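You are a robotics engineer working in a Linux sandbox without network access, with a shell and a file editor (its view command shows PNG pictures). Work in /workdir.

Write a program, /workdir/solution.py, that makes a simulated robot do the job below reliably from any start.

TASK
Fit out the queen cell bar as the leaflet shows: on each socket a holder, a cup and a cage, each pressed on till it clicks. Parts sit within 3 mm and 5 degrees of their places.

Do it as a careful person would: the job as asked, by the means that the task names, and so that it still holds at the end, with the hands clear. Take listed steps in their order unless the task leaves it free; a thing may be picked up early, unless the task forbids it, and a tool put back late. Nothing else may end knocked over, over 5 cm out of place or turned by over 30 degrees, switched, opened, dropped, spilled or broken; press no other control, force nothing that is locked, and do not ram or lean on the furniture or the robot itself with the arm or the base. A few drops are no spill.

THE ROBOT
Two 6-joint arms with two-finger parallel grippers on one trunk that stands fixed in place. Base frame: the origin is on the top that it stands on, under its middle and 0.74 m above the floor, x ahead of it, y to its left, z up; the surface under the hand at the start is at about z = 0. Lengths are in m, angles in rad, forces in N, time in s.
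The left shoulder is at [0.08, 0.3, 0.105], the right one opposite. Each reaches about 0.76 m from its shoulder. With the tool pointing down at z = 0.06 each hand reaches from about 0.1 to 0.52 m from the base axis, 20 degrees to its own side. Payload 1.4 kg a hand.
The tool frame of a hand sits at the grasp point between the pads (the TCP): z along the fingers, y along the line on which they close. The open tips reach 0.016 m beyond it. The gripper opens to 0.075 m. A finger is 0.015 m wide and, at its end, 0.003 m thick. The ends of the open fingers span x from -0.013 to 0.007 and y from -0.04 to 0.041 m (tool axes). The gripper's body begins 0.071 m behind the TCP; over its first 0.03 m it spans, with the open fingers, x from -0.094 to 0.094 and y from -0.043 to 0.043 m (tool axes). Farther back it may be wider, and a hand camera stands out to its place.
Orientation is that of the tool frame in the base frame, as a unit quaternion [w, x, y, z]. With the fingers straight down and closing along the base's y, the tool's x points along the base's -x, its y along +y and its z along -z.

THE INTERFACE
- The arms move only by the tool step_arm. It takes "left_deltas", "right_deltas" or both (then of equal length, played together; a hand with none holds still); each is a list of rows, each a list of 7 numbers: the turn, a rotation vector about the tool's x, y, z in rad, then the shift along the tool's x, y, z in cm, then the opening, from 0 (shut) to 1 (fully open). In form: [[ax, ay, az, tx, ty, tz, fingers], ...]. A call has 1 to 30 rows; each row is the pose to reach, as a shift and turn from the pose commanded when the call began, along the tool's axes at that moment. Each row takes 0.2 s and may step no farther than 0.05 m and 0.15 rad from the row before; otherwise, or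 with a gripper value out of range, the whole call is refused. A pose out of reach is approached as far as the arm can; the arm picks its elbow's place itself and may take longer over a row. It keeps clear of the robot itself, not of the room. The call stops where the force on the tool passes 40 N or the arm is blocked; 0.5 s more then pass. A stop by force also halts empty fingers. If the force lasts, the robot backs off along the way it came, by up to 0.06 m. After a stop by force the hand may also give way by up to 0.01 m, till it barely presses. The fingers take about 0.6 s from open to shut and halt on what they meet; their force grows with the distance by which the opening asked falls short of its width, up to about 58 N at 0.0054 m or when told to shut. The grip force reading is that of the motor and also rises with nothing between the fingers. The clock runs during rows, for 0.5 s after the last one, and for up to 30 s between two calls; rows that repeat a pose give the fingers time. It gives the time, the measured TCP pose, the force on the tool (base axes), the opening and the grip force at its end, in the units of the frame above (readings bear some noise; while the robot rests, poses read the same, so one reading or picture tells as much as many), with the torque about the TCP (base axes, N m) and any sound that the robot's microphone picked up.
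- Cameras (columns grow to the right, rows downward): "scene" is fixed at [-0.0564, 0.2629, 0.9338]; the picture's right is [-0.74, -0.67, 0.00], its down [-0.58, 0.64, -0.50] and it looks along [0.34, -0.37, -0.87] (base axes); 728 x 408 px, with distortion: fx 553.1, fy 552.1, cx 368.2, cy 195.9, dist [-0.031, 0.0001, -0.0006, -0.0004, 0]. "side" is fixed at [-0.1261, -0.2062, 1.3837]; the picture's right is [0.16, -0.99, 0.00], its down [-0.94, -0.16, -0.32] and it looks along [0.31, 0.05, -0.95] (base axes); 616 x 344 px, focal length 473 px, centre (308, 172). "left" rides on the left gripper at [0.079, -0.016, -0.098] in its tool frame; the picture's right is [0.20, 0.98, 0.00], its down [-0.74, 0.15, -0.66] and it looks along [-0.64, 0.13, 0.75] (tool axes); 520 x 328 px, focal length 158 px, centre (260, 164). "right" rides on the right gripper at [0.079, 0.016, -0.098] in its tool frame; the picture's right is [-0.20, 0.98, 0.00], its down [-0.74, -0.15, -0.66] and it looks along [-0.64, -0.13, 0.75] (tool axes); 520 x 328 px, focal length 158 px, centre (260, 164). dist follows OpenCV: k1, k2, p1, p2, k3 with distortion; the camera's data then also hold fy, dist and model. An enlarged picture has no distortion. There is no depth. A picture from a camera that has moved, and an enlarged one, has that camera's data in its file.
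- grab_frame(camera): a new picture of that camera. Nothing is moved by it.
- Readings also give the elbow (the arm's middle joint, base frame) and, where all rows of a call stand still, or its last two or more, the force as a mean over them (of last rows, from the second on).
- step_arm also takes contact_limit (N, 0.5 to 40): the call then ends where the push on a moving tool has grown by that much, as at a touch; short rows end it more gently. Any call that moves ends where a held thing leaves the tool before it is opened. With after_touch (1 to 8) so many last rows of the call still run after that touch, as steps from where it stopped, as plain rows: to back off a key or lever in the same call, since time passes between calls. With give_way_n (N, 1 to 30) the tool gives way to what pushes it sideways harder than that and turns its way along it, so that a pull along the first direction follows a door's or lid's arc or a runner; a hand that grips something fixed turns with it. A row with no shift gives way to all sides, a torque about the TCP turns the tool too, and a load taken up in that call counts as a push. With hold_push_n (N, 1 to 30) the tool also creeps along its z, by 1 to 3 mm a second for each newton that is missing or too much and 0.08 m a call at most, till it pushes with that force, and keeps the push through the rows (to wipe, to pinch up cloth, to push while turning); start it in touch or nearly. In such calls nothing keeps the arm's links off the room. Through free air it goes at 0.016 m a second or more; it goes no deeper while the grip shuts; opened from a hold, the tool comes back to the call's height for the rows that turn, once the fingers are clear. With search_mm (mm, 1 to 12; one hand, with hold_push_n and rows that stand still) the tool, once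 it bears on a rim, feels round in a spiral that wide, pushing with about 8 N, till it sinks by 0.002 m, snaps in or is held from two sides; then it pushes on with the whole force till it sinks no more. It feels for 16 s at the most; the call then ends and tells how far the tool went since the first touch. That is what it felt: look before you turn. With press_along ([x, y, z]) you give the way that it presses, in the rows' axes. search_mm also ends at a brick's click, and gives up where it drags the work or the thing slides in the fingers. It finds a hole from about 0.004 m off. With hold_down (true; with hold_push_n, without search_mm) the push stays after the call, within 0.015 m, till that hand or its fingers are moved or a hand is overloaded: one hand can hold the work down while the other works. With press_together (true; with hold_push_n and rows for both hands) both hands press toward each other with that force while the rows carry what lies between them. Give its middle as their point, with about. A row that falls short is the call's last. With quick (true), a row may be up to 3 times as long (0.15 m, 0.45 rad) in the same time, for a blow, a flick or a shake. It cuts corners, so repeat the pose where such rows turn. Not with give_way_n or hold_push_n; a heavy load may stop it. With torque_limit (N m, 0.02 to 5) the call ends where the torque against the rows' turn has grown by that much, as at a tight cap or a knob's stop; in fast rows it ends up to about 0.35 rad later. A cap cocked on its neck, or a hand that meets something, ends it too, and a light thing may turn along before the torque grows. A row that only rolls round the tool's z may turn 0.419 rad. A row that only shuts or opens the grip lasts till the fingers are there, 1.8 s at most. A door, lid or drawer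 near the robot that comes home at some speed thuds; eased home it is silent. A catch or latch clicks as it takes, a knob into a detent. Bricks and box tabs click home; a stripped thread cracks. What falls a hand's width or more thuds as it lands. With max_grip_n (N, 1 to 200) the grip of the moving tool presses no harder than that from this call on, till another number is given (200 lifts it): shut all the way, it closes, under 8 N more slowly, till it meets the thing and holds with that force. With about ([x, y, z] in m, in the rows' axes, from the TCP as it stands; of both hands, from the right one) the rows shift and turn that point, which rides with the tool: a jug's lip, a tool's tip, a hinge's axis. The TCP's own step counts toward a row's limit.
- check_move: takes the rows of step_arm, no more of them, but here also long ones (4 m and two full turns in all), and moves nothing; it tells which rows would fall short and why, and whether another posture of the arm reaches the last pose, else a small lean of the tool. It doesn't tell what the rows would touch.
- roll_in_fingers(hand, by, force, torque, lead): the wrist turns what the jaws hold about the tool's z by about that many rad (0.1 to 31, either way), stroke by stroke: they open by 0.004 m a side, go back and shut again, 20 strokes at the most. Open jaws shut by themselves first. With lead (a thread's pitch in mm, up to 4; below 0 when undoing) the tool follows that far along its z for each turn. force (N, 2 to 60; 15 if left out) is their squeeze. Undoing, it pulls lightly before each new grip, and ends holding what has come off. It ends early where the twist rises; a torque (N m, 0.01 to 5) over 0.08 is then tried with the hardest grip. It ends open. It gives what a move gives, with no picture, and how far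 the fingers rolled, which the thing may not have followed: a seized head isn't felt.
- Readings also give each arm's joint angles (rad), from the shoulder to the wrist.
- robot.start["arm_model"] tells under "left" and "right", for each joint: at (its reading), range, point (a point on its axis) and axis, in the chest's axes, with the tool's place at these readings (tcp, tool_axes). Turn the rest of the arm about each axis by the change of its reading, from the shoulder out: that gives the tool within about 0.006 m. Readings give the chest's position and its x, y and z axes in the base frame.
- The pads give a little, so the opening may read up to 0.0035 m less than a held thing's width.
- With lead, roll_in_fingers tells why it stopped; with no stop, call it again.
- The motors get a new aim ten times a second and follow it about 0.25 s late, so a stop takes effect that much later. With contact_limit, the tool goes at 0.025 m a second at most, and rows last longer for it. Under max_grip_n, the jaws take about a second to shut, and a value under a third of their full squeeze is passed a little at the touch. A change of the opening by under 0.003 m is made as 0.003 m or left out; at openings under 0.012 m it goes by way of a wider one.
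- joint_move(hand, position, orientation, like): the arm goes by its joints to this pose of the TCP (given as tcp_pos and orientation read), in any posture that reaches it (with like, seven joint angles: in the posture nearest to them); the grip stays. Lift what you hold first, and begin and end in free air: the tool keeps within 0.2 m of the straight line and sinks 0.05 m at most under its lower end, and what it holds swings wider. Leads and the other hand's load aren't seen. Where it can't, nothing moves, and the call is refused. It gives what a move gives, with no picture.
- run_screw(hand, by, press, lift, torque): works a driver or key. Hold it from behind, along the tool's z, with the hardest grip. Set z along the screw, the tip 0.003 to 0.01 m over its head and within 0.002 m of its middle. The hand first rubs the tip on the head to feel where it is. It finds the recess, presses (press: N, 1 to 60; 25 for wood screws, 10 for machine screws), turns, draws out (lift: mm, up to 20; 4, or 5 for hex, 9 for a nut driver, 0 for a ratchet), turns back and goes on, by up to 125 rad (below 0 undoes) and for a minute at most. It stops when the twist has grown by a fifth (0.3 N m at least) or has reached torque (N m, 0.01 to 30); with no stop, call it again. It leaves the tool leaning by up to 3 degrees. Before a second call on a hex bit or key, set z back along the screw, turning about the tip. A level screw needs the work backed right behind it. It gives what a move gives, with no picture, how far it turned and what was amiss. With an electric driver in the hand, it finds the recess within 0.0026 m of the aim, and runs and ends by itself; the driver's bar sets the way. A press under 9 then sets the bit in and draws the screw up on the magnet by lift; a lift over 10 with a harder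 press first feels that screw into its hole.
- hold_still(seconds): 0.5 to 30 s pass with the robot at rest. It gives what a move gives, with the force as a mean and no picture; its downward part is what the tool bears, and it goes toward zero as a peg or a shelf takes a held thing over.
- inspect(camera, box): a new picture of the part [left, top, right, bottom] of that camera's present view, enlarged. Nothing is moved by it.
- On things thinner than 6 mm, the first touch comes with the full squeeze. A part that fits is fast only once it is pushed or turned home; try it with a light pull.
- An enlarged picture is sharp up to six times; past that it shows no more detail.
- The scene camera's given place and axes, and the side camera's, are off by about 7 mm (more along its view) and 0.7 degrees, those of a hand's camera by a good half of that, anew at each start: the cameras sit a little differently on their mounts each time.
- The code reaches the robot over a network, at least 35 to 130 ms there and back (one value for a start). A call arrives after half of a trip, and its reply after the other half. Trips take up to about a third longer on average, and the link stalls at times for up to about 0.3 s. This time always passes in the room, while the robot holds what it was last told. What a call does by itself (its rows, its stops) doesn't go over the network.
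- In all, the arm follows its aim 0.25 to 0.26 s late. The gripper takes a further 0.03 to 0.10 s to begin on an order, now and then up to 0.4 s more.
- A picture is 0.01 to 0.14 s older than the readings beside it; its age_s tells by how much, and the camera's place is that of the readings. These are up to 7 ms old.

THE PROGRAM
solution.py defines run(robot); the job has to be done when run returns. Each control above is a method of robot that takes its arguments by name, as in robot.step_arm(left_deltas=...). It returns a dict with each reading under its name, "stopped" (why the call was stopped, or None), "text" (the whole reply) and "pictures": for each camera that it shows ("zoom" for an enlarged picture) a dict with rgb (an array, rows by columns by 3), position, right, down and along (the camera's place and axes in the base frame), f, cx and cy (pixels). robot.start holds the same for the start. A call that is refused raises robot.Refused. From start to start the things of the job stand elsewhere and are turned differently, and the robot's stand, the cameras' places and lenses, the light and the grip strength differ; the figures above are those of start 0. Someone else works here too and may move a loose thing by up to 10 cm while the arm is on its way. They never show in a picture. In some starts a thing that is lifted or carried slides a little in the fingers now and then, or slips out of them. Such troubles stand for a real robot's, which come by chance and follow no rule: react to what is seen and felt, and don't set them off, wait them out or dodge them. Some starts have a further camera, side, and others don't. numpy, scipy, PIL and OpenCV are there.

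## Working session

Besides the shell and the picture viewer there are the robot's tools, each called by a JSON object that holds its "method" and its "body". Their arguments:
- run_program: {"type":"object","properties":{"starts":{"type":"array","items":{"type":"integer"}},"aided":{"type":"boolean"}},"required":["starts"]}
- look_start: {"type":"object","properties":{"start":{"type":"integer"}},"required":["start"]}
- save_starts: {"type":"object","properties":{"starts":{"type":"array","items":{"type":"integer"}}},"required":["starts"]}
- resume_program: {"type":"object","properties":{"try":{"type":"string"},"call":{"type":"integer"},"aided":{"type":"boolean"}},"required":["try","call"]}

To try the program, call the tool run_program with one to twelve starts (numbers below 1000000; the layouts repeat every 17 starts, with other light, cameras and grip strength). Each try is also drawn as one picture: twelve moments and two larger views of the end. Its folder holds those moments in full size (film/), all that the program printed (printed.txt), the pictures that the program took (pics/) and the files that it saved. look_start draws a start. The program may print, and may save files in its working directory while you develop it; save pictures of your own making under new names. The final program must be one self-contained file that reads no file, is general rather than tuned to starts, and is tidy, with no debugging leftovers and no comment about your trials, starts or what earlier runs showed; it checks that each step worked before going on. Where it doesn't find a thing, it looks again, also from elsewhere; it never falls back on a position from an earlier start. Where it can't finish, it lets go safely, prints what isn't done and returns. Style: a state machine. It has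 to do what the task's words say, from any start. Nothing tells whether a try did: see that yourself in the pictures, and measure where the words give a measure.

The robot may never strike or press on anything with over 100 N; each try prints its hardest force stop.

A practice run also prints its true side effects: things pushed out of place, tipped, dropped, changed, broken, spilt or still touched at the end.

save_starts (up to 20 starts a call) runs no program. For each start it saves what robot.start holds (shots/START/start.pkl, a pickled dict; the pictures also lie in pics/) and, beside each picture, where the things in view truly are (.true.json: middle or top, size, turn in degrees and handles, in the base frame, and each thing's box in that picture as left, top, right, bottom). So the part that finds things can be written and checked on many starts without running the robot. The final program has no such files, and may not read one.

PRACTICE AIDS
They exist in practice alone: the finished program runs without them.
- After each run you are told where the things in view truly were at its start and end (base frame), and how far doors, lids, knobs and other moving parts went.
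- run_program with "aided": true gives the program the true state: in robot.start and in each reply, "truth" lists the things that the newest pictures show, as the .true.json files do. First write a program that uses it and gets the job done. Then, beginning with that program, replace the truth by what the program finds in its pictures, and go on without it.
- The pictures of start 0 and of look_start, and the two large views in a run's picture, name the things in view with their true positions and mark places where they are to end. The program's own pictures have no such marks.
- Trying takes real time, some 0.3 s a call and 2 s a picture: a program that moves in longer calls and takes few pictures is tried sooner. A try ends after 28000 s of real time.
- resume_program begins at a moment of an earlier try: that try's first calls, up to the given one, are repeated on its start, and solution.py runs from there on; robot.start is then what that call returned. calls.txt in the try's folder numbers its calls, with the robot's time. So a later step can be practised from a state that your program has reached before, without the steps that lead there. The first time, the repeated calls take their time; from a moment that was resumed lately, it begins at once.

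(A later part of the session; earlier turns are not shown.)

View /workdir/v/a.png

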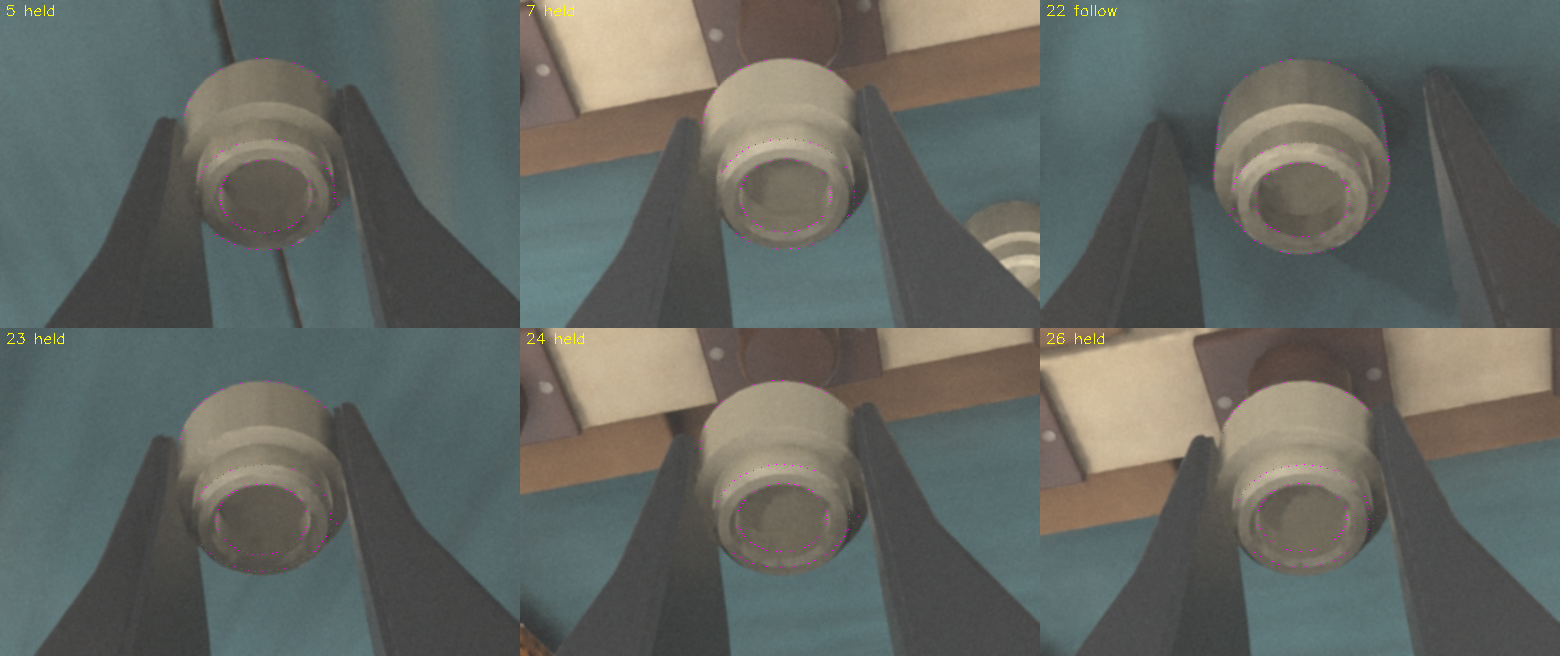

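```bash
cd /workdir; cat > dev/brief.sh <<'E'
#!/bin/bash
# brief.sh log from to : compact view
sed -n "${2:-1},${3:-99999}p" $1 | grep -v '^  site\|^\[approach\|^\[choose\|^\[grasp\|^\[carry\|^    ' | sed 's/ cpu .*//; s/  */ /g; s/\[ /[/g; s/ \]/]/g' | cut -c1-${4:-170}
E
chmod +x dev/brief.sh; grep -n '^\[\(search\|recover\|release\)\|UNSEEN\|grip False\|no route\|\* ' runs/012_start1/log.txt | cut -c1-110 | head -40; grep -n '^\[\(search\|recover\|release\)\|UNSEEN\|grip False\|no route\|\* ' runs/012_start4/log.txt | cut -c1-110 | head -24
```

```text
47:  * joint_move heard: snap None
52:[release] call 182 t 133 cpu 28 mem 270 filled [0 0 0 0 0]
59:  UNSEEN #18 [294.38  69.99   8.36] moved [0. 0. 0.] turned 0 ev 1.00 was 1.00 face [ 1.   24.75  0.04] TRU
61:[search] call 197 t 146 cpu 29 mem 270 filled [1 0 0 0 0]
161:  * joint_move heard: snap None
166:[release] call 496 t 371 cpu 52 mem 274 filled [1 0 0 0 0]
201:  * joint_move heard: snap None
206:[release] call 585 t 445 cpu 56 mem 274 filled [1 1 0 0 0]
236:[recover] call 664 t 517 cpu 60 mem 274 filled [1 1 1 0 0]
260:  UNSEEN #95 [ 166.   -200.45   11.8 ] moved [0. 0. 0.] turned 0 ev 1.50 was 1.50 face [-1.    1.02  0.06]
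262:[search] call 746 t 594 cpu 64 mem 274 filled [1 1 1 0 0]
339:  * joint_move heard: snap None
344:[release] call 1000 t 789 cpu 89 mem 285 filled [1 1 1 0 0]
352:[recover] call 1013 t 802 cpu 90 mem 285 filled [1 1 1 1 0]
371:  UNSEEN #132 [ 134.9  -452.62   11.8 ] moved [0. 0. 0.] turned 0 ev 1.50 was 1.50 face [ 1.   26.42  0.45
373:[search] call 1084 t 869 cpu 94 mem 285 filled [1 1 1 1 0]
409:  UNSEEN #141 [ 417.94 -281.69   11.8 ] moved [0. 0. 0.] turned 0 ev 1.50 was 1.50 face [ 1.   26.52  0.7 
411:[search] call 1264 t 1003 cpu 112 mem 285 filled [1 1 1 1 0]
425:[search] call 1372 t 1054 cpu 124 mem 285 filled [1 1 1 1 0]
441:  UNSEEN #142 [ 410.89 -285.06    7.66] moved [0. 0. 0.] turned 0 ev 1.00 was 1.00 face [-1.   14.08  0.23
443:[search] call 1491 t 1142 cpu 141 mem 285 filled [1 1 1 1 0]
463:  UNSEEN #144 [ 408.76 -285.43    8.74] moved [0. 0. 0.] turned 0 ev 1.02 was 1.02 face [-1.   17.38  0.56
465:[search] call 1606 t 1213 cpu 156 mem 285 filled [1 1 1 1 0]
481:  UNSEEN #145 [ 410.7  -285.26   11.45] moved [0. 0. 0.] turned 0 ev 1.00 was 1.00 face [-1.   12.3   0.37
483:[search] call 1725 t 1294 cpu 177 mem 285 filled [1 1 1 1 0]
499:  UNSEEN #146 [ 410.   -286.86    8.44] moved [0. 0. 0.] turned 0 ev 1.00 was 1.00 face [-1.   16.18  0.52
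501:[search] call 1844 t 1371 cpu 194 mem 285 filled [1 1 1 1 0]
517:  UNSEEN #147 [ 407.16 -287.45   11.02] moved [0. 0. 0.] turned 0 ev 1.00 was 1.00 face [-1.   13.67  0.18
519:[search] call 1964 t 1452 cpu 213 mem 285 filled [1 1 1 1 0]
535:  UNSEEN #148 [ 410.93 -285.45   10.68] moved [0. 0. 0.] turned 0 ev 1.00 was 1.00 face [-1.   17.24  0.34
537:[search] call 2083 t 1530 cpu 230 mem 285 filled [1 1 1 1 0]
558:  UNSEEN #150 [ 409.34 -286.14   12.44] moved [0. 0. 0.] turned 0 ev 0.68 was 0.68 face [-1.    0.19  0.32
560:[search] call 2210 t 1612 cpu 246 mem 285 filled [1 1 1 1 0]
576:  UNSEEN #151 [ 409.82 -285.58   11.26] moved [0. 0. 0.] turned 0 ev 1.00 was 1.00 face [-1.   17.34  0.23
49:  * joint_move heard: snap None
54:[release] call 186 t 141 cpu 27 mem 271 filled [0 0 0 0 0]
77:[recover] call 227 t 181 cpu 29 mem 271 filled [1 0 0 0 0]
84:[recover] call 238 t 191 cpu 30 mem 271 filled [1 0 0 0 0]
487:  * hold_still  stopped (left hand): the arm was blocked (hand on something outside); the commanded pose i
488:[recover] call 1035 t 999 cpu 117 mem 271 filled [1 0 0 0 0]
512:  * joint_move heard: snap None
517:[release] call 1102 t 1052 cpu 118 mem 271 filled [1 0 0 0 0]
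555:  * joint_move heard: snap None
560:[release] call 1206 t 1144 cpu 123 mem 271 filled [1 1 0 0 0]
582:  UNSEEN #187 [ 137.78 -169.69   11.8 ] moved [0. 0. 0.] turned 0 ev 1.50 was 1.50 face [1.   0.39 0.04] T
584:[search] call 1288 t 1222 cpu 126 mem 271 filled [1 1 1 0 0]
602:[recover] call 1399 t 1301 cpu 146 mem 271 filled [1 1 1 0 0]
610:[recover] call 1414 t 1316 cpu 148 mem 271 filled [1 1 1 0 0]
615:[recover] call 1422 t 1325 cpu 149 mem 271 filled [1 1 1 0 0]
617:[recover] call 1424 t 1327 cpu 149 mem 271 filled [1 1 1 0 0]
619:[recover] call 1426 t 1329 cpu 149 mem 271 filled [1 1 1 0 0]
621:[recover] call 1428 t 1331 cpu 149 mem 271 filled [1 1 1 0 0]
623:[recover] call 1430 t 1333 cpu 149 mem 271 filled [1 1 1 0 0]
625:[recover] call 1432 t 1335 cpu 149 mem 271 filled [1 1 1 0 0]
627:[recover] call 1434 t 1337 cpu 149 mem 271 filled [1 1 1 0 0]
629:[recover] call 1436 t 1339 cpu 149 mem 271 filled [1 1 1 0 0]
631:[recover] call 1438 t 1341 cpu 149 mem 271 filled [1 1 1 0 0]
633:[recover] call 1440 t 1343 cpu 149 mem 271 filled [1 1 1 0 0]
```

```bash
cd /workdir; dev/brief.sh runs/012_start1/log.txt 57 60; dev/brief.sh runs/012_start1/log.txt 78 150 150| grep -v '^ follow\|^ held'; echo ...; dev/brief.sh runs/012_start1/log.txt 226 261 150; echo; dev/brief.sh runs/012_start4/log.txt 70 100 150;  dev/brief.sh runs/012_start4/log.txt 598 618 150; grep -i "refus" runs/012_start4/calls.txt | head -3; sed -n 226,229p runs/012_start4/calls.txt | cut -c1-400
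```

```text
 PLAN holder [294.38 69.99 8.36] [-0.01 -0.01 1.] r p[295. 70. 19.] b135 t-0 l0 g36 c0.2 sNone
 UNSEEN #18 [294.38 69.99 8.36] moved [0. 0. 0.] turned 0 ev 1.00 was 1.00 face [1. 24.75 0.04] TRUE-est [62.06 -2.32 -0.36] tilt 0
 PLAN holder [241.58 193.42 8.97] [-0.01 0.01 1.] l p[241. 193. 20.] b45 t-0 l0 g36 c0.1 sNone
 seen #19 [244.59 192.44 5.04] moved [3.01 -0.99 -3.94] turned 179 ev 1.00 was 1.00 face [-1. 24.83 0.6] TRUE-est [-1.15 1.23 2.96] tilt 0
 PLAN holder [323.62 144.78 7.25] [-0.01 -0.02 1.] l p[323. 144. 18.] b45 t-0 l0 g36 c0.1 sNone
 seen #20 [325.55 143.41 4.01] moved [1.93 -1.37 -3.25] turned 178 ev 1.00 was 1.00 face [-1. 24.96 0.58] TRUE-est [-1.11 1.26 3.99] tilt 0
 PLAN holder [356.13 68.66 6.78] [-0.02 -0. 1.] l p[356. 68. 17.] b45 t-0 l0 g36 c0.1 sNone
 seen #21 [356.36 66. 3.39] moved [0.23 -2.65 -3.39] turned 179 ev 1.00 was 1.00 face [-1. 24.41 0.61] TRUE-est [0.08 1.66 4.61] tilt 0
 PLAN holder [466.86 -116.9 5.2] [-0.01 -0.02 1.] r p[467. -117. 16.] b315 t-0 l0 g36 c0.8 sNone
 seen #22 [468.21 -118.53 6.44] moved [1.35 -1.63 1.24] turned 1 ev 1.00 was 1.00 face [1. 25.77 0.38] TRUE-est [-3.77 -0.81 1.56] tilt 0
 grip True 0.0224 want [0.5 -0. 10.7] seen [0.87 0.07 10.52]
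 PLAN holder [-3.93 -0.91 15.16] [-0.03 -0.01 -1.] r p[241. -124. 50.] b180 t1 l0 g36 c0.0 s1
[align] call 365 t 266
 >align holder miss [0.09 -0.6 17.68] centre [0.23 -0.55 17.68] tilt 1.5 cam [-1. 0.] TRUE [-4. 1. 24.] tilt 2
 >align holder miss [-0.24 -0.26 8.9] centre [-0.13 -0.25 8.9] tilt 1.1 cam [-1. 0.] TRUE [-5. 1. 15.] tilt 2
[press] call 374 t 270
 touch [0. -3.1 -6.8 -8.47 -8.47] [1.1, 0.3, 8.6]
 >touched holder miss [-2.86 0.22 5.43] centre [-3.12 0.35 5.43] tilt 1.9 cam [-1. 0.] TRUE [-5. 1. 7.] tilt 2
 push 10 [-0.06 -0.73 0.36] [-0.5, -0.5, 14.7] 0
 push 15 [-0.98 -0.85 -0.29] [-0.4, 0.3, 18.5] 0
 push 20 [-2.21 -0.95 -4.43] [0.2, 1.4, 20.4] 0
 push 25 [-3.81 -2.16 -7.19] [0.3, 1.6, 27.7] 0
 push 30 [-4.58 -2.83 -9.45] [1.8, 1.7, 33.1] 0
 >stuck holder miss [-4.75 -1.81 -1.35] centre [-8.27 -1.51 -2.17] tilt 26.0 cam [-1. 0.] TRUE [-8. 1. 3.] tilt 26
 PLAN holder [-1.74 -0.58 11.34] [0.44 0.01 -0.9] r p[308. -119. 19.] b120 t-26 l0 g36 c3.2 sNone
[set_down] call 409 t 300
 touch [0. -2.56 -5.24 -7.84 -8.35 -8.2] [1.2, -1.9, 7.6]
 PLAN holder [306.21 -117.41 8.] [0. 0. 1.] r p[306. -117. 19.] b255 t-0 l0 g36 c0.0 sNone
 seen #43 [304.53 -117.91 7.44] moved [-1.67 -0.49 -0.56] turned 1 ev 1.00 was 1.50 face [1. 25.27 0.19] TRUE-est [-2.09 -1.43 0.56] tilt 0
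 grip True 0.0224 want [0.5 -0. 10.7] seen [1.56 0.2 11.23]
 PLAN holder [0.51 -0.13 10.95] [0.01 0. -1.] r p[246. -125. 46.] b180 t-0 l0 g36 c0.0 s1
[align] call 465 t 350
...
 held #84 sup 0.74 n 134 [167.02 -227.39 53.21] tool [-0.12 -0.03 10.72] gamma 19.2 side 0.4 gap 22.4 TRUE-est [-3.58 0.05 -2.21] tilt 2
[set_down] call 634 t 489
 touch [0. -2.16 -2.35 -2.56] [-1.2, 1.8, 12.3]
 PLAN holder [165.46 -228.77 8.] [0. 0. 1.] r p[165. -228. 19.] b315 t-0 l0 g36 c0.0 sNone
 seen #85 [165.43 -232.74 10.66] moved [-0.02 -3.97 2.66] turned 1 ev 1.00 was 1.50 face [1. 25.88 0.23] TRUE-est [-2.99 1.41 -2.66] tilt 0
 follow #86 sup 0.86 n 178 [166.06 -232.18 10.59] tool [-0.87 -0.25 32.95] gamma 0.4 side -0.3 gap 35.4 TRUE-est [-3.62 0.84 -2.59] tilt 0
REFUSED joint_move it found no way there; nothing moved
[recover] call 664 t 517
 PLAN holder [165.46 -228.77 8.] [0. 0. 1.] r p[166. -229. 19.] b165 t-0 l0 g36 c0.0 sNone
 seen #87 [164.24 -231.95 6.14] moved [-1.21 -3.18 -1.86] turned 179 ev 1.00 was 1.50 face [-1. 25.08 0.38] TRUE-est [-1.8 0.61 1.86] tilt 0
 PLAN holder [164.24 -231.95 8.17] [0.01 -0.01 -1.] r p[163. -227. 19.] b285 t-28 l0 g36 c1.0 sNone
 seen #88 [166.17 -229.91 5.96] moved [1.93 2.03 -2.21] turned 1 ev 1.00 was 0.50 face [-1. 30.56 0.15] TRUE-est [-3.73 -1.42 2.04] tilt 0
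 follow #89 sup 0.99 n 82 [166.37 -229.96 5.45] tool [-13. -0.37 32.26] gamma -152.1 side 0.3 gap 35.4 TRUE-est [-3.93 -1.38 2.55] tilt 0
 follow #90 sup 0.99 n 82 [166.65 -228.76 5.02] tool [-6.31 -2.21 12.96] gamma -151.6 side -0.5 gap 35.6 TRUE-est [-4.21 -2.57 2.98] tilt 0
 follow #91 sup 0.99 n 82 [166.69 -228.46 4.96] tool [-6.3 -2.18 12.97] gamma -151.6 side -0.4 gap 35.6 TRUE-est [-4.25 -2.87 3.04] tilt 0
 grip True 0.0224 want [-0.88 0. 12.12] seen [-5.4 -2.82 12.95]
 held #92 sup 0.91 n 43 [165.27 -228.96 49.68] tool [-6.05 -0.01 12.69] gamma -151.4 side -0.2 gap 22.4 TRUE-est [-3.83 -0.37 2.32] tilt 0
 PLAN holder [-6.05 -0.01 12.69] [-0.48 -0. 0.88] r p[169. -213. 19.] b285 t44 l0 g36 c7.7 sNone
 held #93 sup 0.46 n 41 [167.6 -203.91 62.71] tool [-7.37 1.18 9.35] gamma -147.2 side -0.2 gap 22.4 TRUE-est [-1.16 0.57 -3.71] tilt 70
 held #94 sup 0.43 n 30 [170.77 -205.7 65.99] tool [-7.72 -1.44 5.22] gamma -121.3 side 0.7 gap 22.4 TRUE-est [-4.33 2.37 -6.99] tilt 70
[set_down] call 719 t 568
 touch [0. -3.3 -4.59 -4.71] [1.0, -2.9, 9.7]
 PLAN holder [166. -200.45 11.8] [-0.26 0.97 -0.] r p[164. -194. 19.] b285 t-38 l0 g36 c1.7 sNone
 UNSEEN #95 [166. -200.45 11.8] moved [0. 0. 0.] turned 0 ev 1.50 was 1.50 face [-1. 1.02 0.06] TRUE-est [1.44 -24.88 -3.8] tilt 180

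 PLAN holder [76.4 11.12 9.84] [0.03 0.02 1.] l p[77. 11. 21.] b120 t-0 l0 g36 c1.3 sNone
 seen #23 [76.75 11.07 12.37] moved [0.35 -0.05 2.53] turned 1 ev 1.00 was 1.00 face [1. 26.26 0.33] TRUE-est [-0.35 0.28 -4.37] tilt 0
 follow #24 sup 0.71 n 177 [76.56 10.91 11.58] tool [1.08 0.46 33.18] gamma -0.1 side 0.1 gap 36.0 TRUE-est [-0.16 0.44 -3.58] tilt 0
REFUSED joint_move it found no way there; nothing moved
[recover] call 227 t 181
 PLAN holder [76.4 11.12 9.84] [0.03 0.02 1.] l p[76. 11. 21.] b90 t-0 l0 g36 c1.3 sNone
 seen #25 [76.1 11.15 12.11] moved [-0.3 0.02 2.28] turned 1 ev 1.00 was 1.00 face [1. 26.62 0.24] TRUE-est [0.3 0.21 -4.11] tilt 0
REFUSED joint_move it found no way there; nothing moved
[recover] call 238 t 191
 PLAN holder [76.4 11.12 9.84] [0.03 0.02 1.] r p[77. 12. 21.] b255 t-0 l0 g36 c1.8 sNone
 seen #26 [77.04 12.12 5.73] moved [0.64 0.99 -4.1] turned 178 ev 1.00 was 1.00 face [-1. 24.86 0.28] TRUE-est [-0.64 -0.76 2.27] tilt 0
 PLAN holder [434.23 55.79 8.19] [-0.02 0.01 -1.] r p[431. 57. 20.] b165 t30 l0 g36 c0.9 sNone
 seen #27 [432.74 62.86 4.43] moved [-1.49 7.07 -3.76] turned 179 ev 1.00 was 0.50 face [1. 17.58 0.37] TRUE-est [1.66 -1.5 3.57] tilt 0
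 PLAN holder [432.74 62.86 8.1] [-0.01 0. 1.] l p[432. 63. 19.] b45 t-0 l0 g36 c0.8 sNone
 seen #28 [435.31 57.58 -0.91] moved [2.57 -5.28 -9.01] turned 179 ev 1.00 was 0.50 face [-1. 25.2 0.51] TRUE-est [-0.91 3.78 8.91] tilt 0
 PLAN holder [435.31 57.58 8.16] [-0.01 0. -1.] l p[432. 57. 20.] b195 t30 l0 g36 c0.6 sNone
 seen #29 [433.7 57.99 3.67] moved [-1.6 0.41 -4.5] turned 180 ev 1.00 was 0.50 face [1. 16.08 0.23] TRUE-est [0.7 3.37 4.33] tilt 0
 PLAN holder [140.92 -198.55 11.93] [-0.03 -0.03 -1.] l p[138. -197. 24.] b150 t30 l0 g36 c1.0 sNone
REFUSED joint_move it found no way there; nothing moved
[recover] call 1399 t 1301
 PLAN holder [140.92 -198.55 11.93] [-0.03 -0.03 -1.] l p[138. -196. 24.] b135 t30 l0 g36 c0.7 sNone
 seen #188 [137.97 -197.87 11.54] moved [-2.95 0.69 -0.39] turned 1 ev 1.00 was 1.00 face [-1. 16.5 0.18] TRUE-est [3.43 -0.78 -3.54] tilt 180
 follow #189 sup 0.99 n 94 [138.56 -198.37 11.54] tool [15.3 0.48 33.1] gamma 149.9 side 0.1 gap 36.0 TRUE-est [2.84 -0.27 -3.54] tilt 180
REFUSED joint_move it found no way there; nothing moved
[recover] call 1414 t 1316
 PLAN holder [140.92 -198.55 11.93] [-0.03 -0.03 -1.] l p[137. -198. 24.] b165 t30 l0 g36 c0.7 sNone
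REFUSED joint_move it found no way there; nothing moved
[recover] call 1422 t 1325
REFUSED joint_move it found no way there; nothing moved
[recover] call 1424 t 1327
REFUSED joint_move it found no way there; nothing moved
226 180.8 s hold_still
227 180.9 s inspect
228 181.9 s joint_move
229 183.0 s hold_still
```

```bash
cd /workdir; L=runs/012_start7/log.txt; grep -n '^\[\(search\|recover\|release\)\|UNSEEN\|grip False\|no route\|REFUSED\|>stuck\|stopped' $L | cut -c1-70 | awk '{printf "%s | ", $0} END{print ""}' | sed 's/ cpu [^|]*//g; s/  */ /g; s/miss[^|]*//g' | cut -c1-3500; grep -h '>seated\|>clicked' $L | sed 's/  */ /g' | cut -c1-150
```

```text
52:[release] call 183 t 138| 89:[release] call 256 t 197| 126:[release] call 321 t 249| 163:[release] call 400 t 315| 208:[release] call 493 t 395| 219: UNSEEN #93 [343.25 533.25 5.98] moved [0. 0. 0.] turned 0 ev 0 | 221:[search] call 519 t 421| 240: UNSEEN #95 [344.94 533.99 3.44] moved [0. 0. 0.] turned 0 ev 0 | 242:[search] call 639 t 504| 267: grip False 0.0000 want [ 1.91 0. 17.3 ] seen [ 1.44 -0.99 18. | 281: grip False 0.0000 want [ 1.93 -0. 17.33] seen [-1.11 -0.71 19. | 291: grip False 0.0000 want [ 3.24 -0. 18.68] seen [ 2.59 -0.94 19. | 353: UNSEEN #131 [305.69 276.54 7.2 ] moved [0. 0. 0.] turned 0 ev | 355:[search] call 1132 t 946| 370: UNSEEN #132 [163.72 -30.88 10. ] moved [0. 0. 0.] turned 0 ev | 372:[search] call 1252 t 1026| 419:[release] call 1444 t 1166| 450: UNSEEN #160 [306.32 275.83 5.9 ] moved [0. 0. 0.] turned 0 ev | 452:[search] call 1533 t 1252| 506:[release] call 1761 t 1422| 513: UNSEEN #184 [301.14 277. 3.74] moved [0. 0. 0.] turned 0 ev | 515:[search] call 1780 t 1441| 528: UNSEEN #185 [301.5 275.65 4.42] moved [0. 0. 0.] turned 0 ev | 530:[search] call 1901 t 1523| 543: UNSEEN #186 [301.39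 276.39 5.81] moved [0. 0. 0.] turned 0 ev | 545:[search] call 2018 t 1603| 629:[release] call 2343 t 1875| 703:[release] call 2558 t 2069| 727:REFUSED joint_move it found no way there; nothing moved | 728:[recover] call 2617 t 2126| 775:[release] call 2735 t 2228| 833: >stuck cage | 867: >stuck cage | 898: >stuck cage | 929: >stuck cage | 978: >stuck cage | 1012: >stuck cage | 1046: >stuck cage | 1080: >stuck cage | 1129: >stuck cage | 1157: >stuck cage | 1191: >stuck cage | 1219: >stuck cage | 1268: >stuck cage | 1293: >stuck cage | 1321: >stuck cage | 1352: >stuck cage | 1401: >stuck cage | 1435: >stuck cage | 1466: * joint_move stopped (right hand): the force on the tool passe | 1467:[recover] call 4329 t 3536| 1491: >stuck cage | 1519: >stuck cage | 1559: >stuck cage | 1593: >stuck cage | 1621: >stuck cage | 1646: >stuck cage | 1686: * joint_move stopped (right hand): the force on the tool passe | 1687:[recover] call 4866 t 3986| 1723: >stuck cage | 1748: >stuck cage | 1773: >stuck cage | 1798: >stuck cage | 1844: >stuck cage | 1872: >stuck cage | 1897: >stuck cage | 1922: >stuck cage | 1962: >stuck cage | 1996: >stuck cage | 2030: >stuck cage | 2064: >stuck cage | 2104: >stuck cage | 2138: >stuck cage | 2166: >stuck cage | 2194: >stuck cage | 2243: >stuck cage | 2271: >stuck cage | 2296: >stuck cage | 2324: >stuck cage | 2367: >stuck cage | 2392: >stuck cage | 2423: >stuck cage | 2448: >stuck cage | 2491: >stuck cage | 2522: >stuck cage | 2550: >stuck cage | 2584: >stuck cage | 2633: >stuck cage | 2658: >stuck cage | 2692: >stuck cage | 2717: >stuck cage | 2766: >stuck cage | 2797: >stuck cage | 2825: >stuck cage | 2851: * hold_still stopped (right hand): the force on the tool passe | 2852:[recover] call 7600 t 6229| 2885: >stuck cage | 2928: >stuck cage | 2956: >stuck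 cage | 2984: >stuck cage | 3018: >stuck cage | 3067: >stuck cage | 3092: >stuck cage | 3120: >stuck cage | 3154: >stuck cage | 3203: >stuck cage | 3228: >stuck cage | 3253: >stuck cage | 3254: * joint_move stopped (right hand): the force on the tool passe | 3255:[recover] call 8624 t 7079| 3291: >stuck cage | 3331: >stuck cage | 3365: >stuck cage | 3393: >stuck cage | 3421: >stuck cage | 3467: >stuck cage | 3495: >stuck cage | 3520: >stuck cage | 3548: >stuck cage | 3597: >stuck cage | 3622:[release] call 9472 t 7777| 3638:REFUSED joint_move it foun
 >clicked holder miss [ 1.03 0.2 -0.96] centre [ 0.9 0.16 -0.96] tilt 0.7 cam [-1. 0.] TRUE [-1. -0. 0.] tilt 1
 >seated holder miss [ 0.06 -0.04 0.4 ] cam [-1. 0.] TRUE [-0. -0. 0.] tilt 0
 >clicked holder miss [ 1.67 0.25 -1.35] centre [ 1.06 0.24 -1.37] tilt 4.1 cam [-1. -0.] TRUE [-1. 0. 0.] tilt 4
 >seated holder miss [ 0.12 -0.05 0.31] cam [-1. -0.01] TRUE [-1. 0. 1.] tilt 3
 >clicked holder miss [ 1.44 0.16 -1.22] centre [ 0.98 0.18 -1.23] tilt 3.0 cam [-1. 0.] TRUE [-1. -1. 0.] tilt 2
 >seated holder miss [ 0.29 -0.07 -0.03] cam [-1. 0.] TRUE [-0. 0. 0.] tilt 2
 >clicked holder miss [ 1.21 0.2 -1.6 ] centre [ 1.25 0.07 -1.6 ] tilt 0.8 cam [-1. 0.] TRUE [-0. -1. 0.] tilt 0
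 >seated holder miss [ 0.32 -0.08 0.02] cam [-1. 0.] TRUE [-0. -1. 0.] tilt 0
 >clicked holder miss [ 1.15 0.06 -1.27] centre [ 1.09 0. -1.27] tilt 0.1 cam [-1. -0.01] TRUE [-0. -0. 0.] tilt 0
 >seated holder miss [ 0.19 -0.08 0.17] cam [-1. -0.01] TRUE [-0. -0. 0.] tilt 0
 >clicked cup miss [ 4.1 -0.84 3.65] centre [ 1. -0.84 2.95] tilt 25.3 cam [-1. 0.01] TRUE [-0. -1. 0.] tilt 1
 >seated cup miss [-0.36 -0.28 2.13] cam [-1. 0.01] TRUE [-0. -0. 0.] tilt 0
 >clicked cup miss [-0.3 -0.04 3.02] centre [ 0.98 -0.11 2.91] tilt 8.8 cam [ 1. -0.] TRUE [-1. -0. 0.] tilt 3
 >seated cup miss [ 0.58 -0.22 1.4 ] cam [ 1. -0.] TRUE [-0. -0. 0.] tilt 0
 >clicked cup miss [-0.76 -0.26 2.06] centre [-0.75 -0.24 2.06] tilt 0.5 cam [-1. 0.01] TRUE [-0. -0. 0.] tilt 0
 >seated cup miss [-0.48 -0.12 2.58] cam [-1. 0.01] TRUE [-0. -0. 0.] tilt 0
 >clicked cup miss [ 0.51 -0.1 -0.41] centre [ 0.52 -0.07 -0.41] tilt 0.5 cam [-1. -0.] TRUE [-1. 0. 0.] tilt 2
 >seated cup miss [-0.32 -0.18 1.96] cam [-1. -0.] TRUE [-0. 0. 0.] tilt 0
 >clicked cup miss [ 0.72 0.16 -0.56] centre [ 0.84 0.15 -0.56] tilt 0.8 cam [-1. -0.] TRUE [-1. 0. 0.] tilt 3
 >seated cup miss [-0.43 -0.17 2.1 ] cam [-1. -0.01] TRUE [-0. 0. 0.] tilt 0
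 >clicked cage miss [ 0.07 -0.12 0.99] centre [ 0.29 -0.13 0.99] tilt 0.7 cam [-0.99 -0.01] TRUE [-1. -0. 0.2] tilt 2
 >seated cage miss [ 0.73 -0.11 1.13] cam [-0.99 -0.02] TRUE [-0. -0. 0.2] tilt 0
 >clicked cage miss [ 0.37 -0.15 0.29] centre [-0.97 -0.98 0.25] tilt 2.2 cam [-1. -0.01] TRUE [-3. -1. 0.2] tilt 4
 >seated cage miss [0.79 0. 0.72] cam [-1. -0.01] TRUE [-0. -0. 0.2] tilt 0
 >clicked cage miss [ 0.44 -0.17 0.35] centre [ 0.23 -0.12 0.35] tilt 0.6 cam [-1. -0.01] TRUE [-2. -1. 0.2] tilt 2
 >seated cage miss [ 1.25 -0.1 0.24] cam [-1. -0.01] TRUE [-0. 0. 0.2] tilt 0
```

```bash
cd /workdir; L=runs/012_start7/log.txt; dev/brief.sh $L 780 870 160; dev/brief.sh $L 3598 3626 160
```

```text
 PLAN cage [139.3 40.6 12.49] [0.84 -0.54 -0.01] r p[152. 32. 22.] b327 t44 l0 g35 c2.2 sNone
 seen #284 [139.76 40.78 13.9] moved [0.46 0.18 1.41] turned 180 ev 0.07 was 0.48 face [-1. 34.99 0.14] TRUE-est [1.88 -1.27 -1.9] tilt 90
 follow #285 sup 1.00 n 115 [141.78 39.91 13.67] tool [14.35 -1.86 31.75] gamma 46.7 side 0.2 gap 35.2 TRUE-est [-0.14 -0.4 -1.67] tilt 90
 follow #286 sup 0.97 n 107 [140.98 40.86 13.51] tool [-3.4 -1.2 18.23] gamma 46.7 side -0.4 gap 35.2 TRUE-est [0.66 -1.35 -1.51] tilt 90
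 follow #287 sup 0.97 n 106 [140.65 40.83 13.53] tool [-3.55 -0.78 18.16] gamma 46.7 side -0.1 gap 35.2 TRUE-est [0.99 -1.33 -1.53] tilt 90
 grip True 0.0215 want [-4.17 -0. 17.48] seen [-4.67 1.48 18.29]
 held #288 sup 1.00 n 64 [141.27 41.5 56.47] tool [-3.52 0.17 18.58] gamma 46.5 side 0.1 gap 21.5 TRUE-est [1.37 -1. -2.47] tilt 90
 PLAN cage [-3.52 0.17 18.58] [0.73 0. -0.69] r p[146. -12. 48.] b135 t-47 l0 g35 c3.4 sNone
 held #289 sup 0.95 n 64 [138.04 -4.03 77.67] tool [-3.61 0.11 18.8] gamma 46.6 side 0.1 gap 21.5 TRUE-est [0.6 -2.47 -2.67] tilt 1
[set_down] call 2778 t 2268
 touch [0. -2.09 -2.11 -2.28] [-0.3, -1.4, 5.2]
 PLAN cage [135.07 -1.08 33.] [0. 0. 1.] r p[136. -1. 64.] b150 t-0 l0 g35 c0.0 sNone
 seen #290 [133.46 -1.69 35.6] moved [-1.61 -0.62 2.6] turned 1 ev 0.73 was 0.42 face [1. 33.95 0.04] TRUE-est [2.18 -2.8 -2.6] tilt 0
 follow #291 sup 0.99 n 114 [132.92 -1.18 36.79] tool [0.87 -0.19 53.86] gamma -0.2 side 0.1 gap 34.4 TRUE-est [2.71 -3.32 -3.79] tilt 0
 follow #292 sup 0.99 n 115 [133.09 -1.32 36.34] tool [0.43 -0.11 31.56] gamma -0.8 side -0.3 gap 34.4 TRUE-est [2.55 -3.17 -3.34] tilt 0
 follow #293 sup 0.99 n 114 [133.2 -1.4 36.17] tool [0.29 -0.12 31.74] gamma -1.0 side -0.3 gap 34.4 TRUE-est [2.44 -3.09 -3.17] tilt 0
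 grip True 0.0222 want [0.5 -0. 31.5] seen [-0.64 -0.32 31.95]
 held #294 sup 0.97 n 79 [134. -2.76 78.48] tool [-0.79 0.15 32.27] gamma -1.1 side -0.3 gap 22.2 TRUE-est [1.64 -1.74 -2.48] tilt 1
 PLAN cage [-0.79 0.15 32.27] [-0.02 -0.01 -1.] r p[238. 56. 103.] b0 t1 l0 g35 c0.7 s4
 held #295 sup 0.95 n 79 [236. 52.88 100.62] tool [-0.84 0.13 32.34] gamma -0.8 side -0.3 gap 22.2 TRUE-est [1.64 -1.38 -1.62] tilt 1
[align] call 2831 t 2317
 held #297 sup 0.94 n 78 [234.82 54.73 87.47] tool [-0.7 0.09 32.] gamma -0.9 side -0.3 gap 21.8 TRUE-est [-0.18 -0.23 -2.47] tilt 1
 >align cage miss [-1.45 -0.26 14.36] centre [-1.08 -0.19 14.36] tilt 1.1 cam [1. 0.] TRUE [-2. -0. 14.2] tilt 1
 held #299 sup 0.90 n 78 [234.57 54.98 80.87] tool [-0.68 0.09 32.01] gamma -0.9 side -0.3 gap 21.8 TRUE-est [1.07 -1.47 -2.87] tilt 1
 >align cage miss [-1.14 -0.71 7.86] centre [-0.89 -0.57 7.86] tilt 1.2 cam [1. 0.] TRUE [-1. -1. 7.2] tilt 1
 held #301 sup 0.94 n 78 [234.84 55.43 82.12] tool [-0.71 0.09 32.06] gamma -1.0 side -0.3 gap 21.8 TRUE-est [-0.2 0.08 -2.12] tilt 1
 >align cage miss [-1.52 0.81 9.47] centre [-1.28 0.81 9.46] tilt 1.0 cam [1. -0.01] TRUE [-2. 1. 9.2] tilt 1
 held #303 sup 0.92 n 79 [235.3 55.11 81.59] tool [-0.79 0.08 32.19] gamma -1.1 side -0.3 gap 21.8 TRUE-est [0.34 -0.6 -1.59] tilt 0
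 >align cage miss [-0.25 0.31 9.6] centre [-0.1 0.37 9.6] tilt 1.4 cam [1. -0.02] TRUE [-1. -0. 9.2] tilt 0
[press] call 2866 t 2343
 NO touch [0. -0.79 -5.01 -8.46 -9.21]
 held #305 sup 0.85 n 79 [234.66 55.62 72.58] tool [-0.93 0.02 32.5] gamma -1.5 side -0.3 gap 21.8 TRUE-est [1.98 -1.12 -1.58] tilt 0
 >touched cage miss [-0.14 -0.25 0.19] centre [-0.31 -0.18 0.19] tilt 1.9 cam [1. -0.01] TRUE [-0. -0. 0.2] tilt 0
 push 10 [-1.67 -0.44 -1.08] [0.6, 1.2, 9.8] 0
 push 15 [-2.1 -0.27 -1.66] [0.1, 2.6, 17.4] 0
 push 20 [-2.98 -1.52 -3.97] [1.2, 1.3, 20.5] 0
 push 25 [-3.58 -2.46 -9.06] [-0.6, 0.4, 22.7] 0
 push 30 [-3.75 -2.94 -15.21] [0.5, 2.7, 28.3] 0
 held #307 sup 0.69 n 75 [231.14 52.36 60.78] tool [-0.8 0.12 28.24] gamma 0.7 side 0.1 gap 21.8 TRUE-est [5.5 1.15 9.22] tilt 0
 >stuck cage miss [-2.98 -0.7 -6.11] centre [-1.38 -0.25 -6.15] tilt 3.0 cam [1. -0.01] TRUE [-0. -1. -0.8] tilt 0
 held #309 sup 0.89 n 73 [232.84 56.01 97.98] tool [-0.83 0.11 25.66] gamma -1.2 side -0.3 gap 21.8 TRUE-est [2.8 -1.5 -0.98] tilt 0
 PLAN cage [-0.83 0.11 25.66] [-0.02 -0.01 -1.] r p[238. 56. 96.] b0 t1 l0 g35 c0.6 s4
 held #310 sup 0.93 n 72 [235.12 54.28 102.97] tool [-0.59 0.18 25.32] gamma -1.0 side -0.2 gap 21.8 TRUE-est [0.52 -0.78 -1.97] tilt 0
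[align] call 2898 t 2370
 held #312 sup 0.99 n 71 [233.84 55.19 88.81] tool [-0.53 0.13 25.31] gamma -0.7 side -0.4 gap 21.8 TRUE-est [1.8 -1.68 -2.81] tilt 1
 >align cage miss [-0.9 -1.2 16.2] centre [-0.52 -0.96 16.2] tilt 1.3 cam [1. -0.] TRUE [-1. -1. 15.2] tilt 1
 held #314 sup 0.93 n 72 [233.51 55.83 80.07] tool [-0.85 0.09 25.68] gamma -1.2 side -0.4 gap 21.8 TRUE-est [2.12 -1.32 -2.07] tilt 0
 >align cage miss [-0.85 -0.24 7.31] centre [-0.9 -0.05 7.31] tilt 1.6 cam [1. 0.01] TRUE [-1. -0. 7.2] tilt 0
 held #316 sup 0.92 n 72 [233.03 55.82 80.38] tool [-0.94 0.06 25.8] gamma -1.3 side -0.4 gap 21.8 TRUE-est [2.6 -2.31 -2.38] tilt 0
 >align cage miss [-1.02 -0.55 7.2] centre [-1.15 -0.38 7.2] tilt 1.8 cam [1. 0.] TRUE [-1. -1. 7.2] tilt 0
 held #318 sup 0.90 n 72 [233.2 55.77 80.66] tool [-0.93 0.06 25.78] gamma -1.3 side -0.4 gap 21.8 TRUE-est [2.43 -2.26 -2.66] tilt 0
 >align cage miss [-0.48 -0.62 7.6] centre [-0.69 -0.44 7.6] tilt 2.0 cam [1. 0.] TRUE [-1. -1. 7.2] tilt 0
 held #320 sup 0.92 n 72 [232.17 56.27 81.36] tool [-0.94 0.06 25.77] gamma -1.3 side -0.4 gap 21.8 TRUE-est [2.47 -1.76 -2.36] tilt 0
 >align cage miss [-2.21 0.62 8.23] centre [-2.15 0.7 8.23] tilt 1.3 cam [1. 0.] TRUE [-2. -0. 8.2] tilt 0
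[press] call 2935 t 2397
 touch [0. -3.12 -3.87 -4.35] [1.8, 6.2, 7.3]
 held #322 sup 0.93 n 72 [232.11 56.4 77.55] tool [-1.05 0.04 25.94] gamma -1.5 side -0.5 gap 21.8 TRUE-est [2.53 -1.89 -1.55] tilt 0
 >touched cage miss [-2.28 0.15 5.73] centre [-2.42 0.14 5.73] tilt 1.7 cam [1. 0.] TRUE [-2. -0. 5.2] tilt 0
 push 10 [-1.88 -0.05 2.97] [0.1, 2.9, 11.6] 0
 push 15 [-2.02 -0.46 2.43] [-0.9, 3.1, 17.2] 0
 push 20 [-2.74 -2.41 1.09] [-1.1, 0.7, 20.1] 0
 push 25 [-3.64 -2.49 -1.17] [-0.6, 1.2, 24.9] 0
 push 30 [-5.19 -3.46 -5.27] [-1.8, 1.8, 30.1] 0
 held #324 sup 0.96 n 75 [228.89 52.34 67.78] tool [-0.14 0.06 25.79] gamma -4.3 side -0.5 gap 21.8 TRUE-est [5.75 1.17 7.22] tilt 2
 >stuck cage miss [-2.26 0.08 2.32] centre [-3.41 0.81 2.29] tilt 3.6 cam [1. 0.] TRUE [-2. -1. 4.2] tilt 3
 held #326 sup 0.91 n 75 [231.47 54.67 96.13] tool [-0.02 0.03 25.54] gamma -4.2 side -0.4 gap 21.8 TRUE-est [2.17 -1.17 -1.13] tilt 2
 PLAN cage [-0.02 0.03 25.54] [-0.07 -0.01 -1.] r p[234. 56. 96.] b180 t4 l0 g35 c0.7 s4
 held #1596 sup 1.00 n 82 [237.88 164.99 96.53] tool [1.04 0.04 26.44] gamma -8.1 side 0.3 gap 21.8 TRUE-est [-1.24 -0.48 0.47] tilt 2
 PLAN cage [1.04 0.04 26.44] [-0.14 0.01 -0.99] l p[235. 280. 97.] b180 t8 l0 g35 c0.9 s0
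 held #1597 sup 0.89 n 82 [236. 279.83 101.84] tool [1.54 -0.01 25.71] gamma -7.5 side 0.2 gap 21.8 TRUE-est [-2.36 -1.32 -0.84] tilt 3
[align] call 9439 t 7752
 held #1599 sup 0.98 n 81 [238.53 278.72 87.36] tool [1.75 -0.03 25.41] gamma -7.2 side 0.2 gap 21.8 TRUE-est [-1.89 -0.22 -1.36] tilt 2
 >align cage miss [0.81 0.22 16.23] centre [0.83 0.32 16.23] tilt 0.4 cam [-0.99 0.] TRUE [-0. -0. 15.2] tilt 2
 held #1601 sup 0.99 n 81 [237.7 278.38 78.36] tool [1.6 -0.01 25.63] gamma -7.4 side 0.2 gap 21.8 TRUE-est [-2.06 0.12 -1.36] tilt 1
 >align cage miss [0.1 -0.31 7.02] centre [0.25 -0.23 7.02] tilt 0.6 cam [-0.99 -0.01] TRUE [-1. -0. 6.2] tilt 1
[press] call 9452 t 7760
 touch [0. -2.11 -4.61 -5.11 -5.37] [3.2, -0.3, 9.9]
 held #1603 sup 0.99 n 81 [238.2 278.8 73.36] tool [1.57 -0.05 25.68] gamma -7.4 side 0.0 gap 21.8 TRUE-est [-2.57 -1.3 -1.36] tilt 2
 >touched cage miss [0.31 -0.34 2.18] centre [0.32 -0.31 2.18] tilt 0.4 cam [-0.99 -0.01] TRUE [-1. -1. 1.2] tilt 2
 push 10 [0.53 0.35 1.65] [0.7, -0.7, 11.7] 0
 push 15 [0.42 0.54 1.07] [-1.2, -0.9, 15.9] 0
 * joint_move heard: snap None
 push 20 [-0.39 0.57 -0.33] [2.6, 0.2, 21.9] 1
 held #1605 sup 0.99 n 81 [237.44 279.21 71.29] tool [1.6 -0.06 25.62] gamma -7.5 side -0.0 gap 21.8 TRUE-est [-1.8 -0.71 -0.29] tilt 2
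 >clicked cage miss [0.07 -0.12 0.99] centre [0.29 -0.13 0.99] tilt 0.7 cam [-0.99 -0.01] TRUE [-1. -0. 0.2] tilt 2
[release] call 9472 t 7777
 seated #1608 sup 0.97 n 114 [238.33 279.86 72.04] tool [5.62 0.15 60.09] gamma -8.7 side -0.1 gap 35.2 TRUE-est [-1.7 -1.35 -1.04] tilt 0
 >seated cage miss [0.73 -0.11 1.13] cam [-0.99 -0.02] TRUE [-0. -0. 0.2] tilt 0
```

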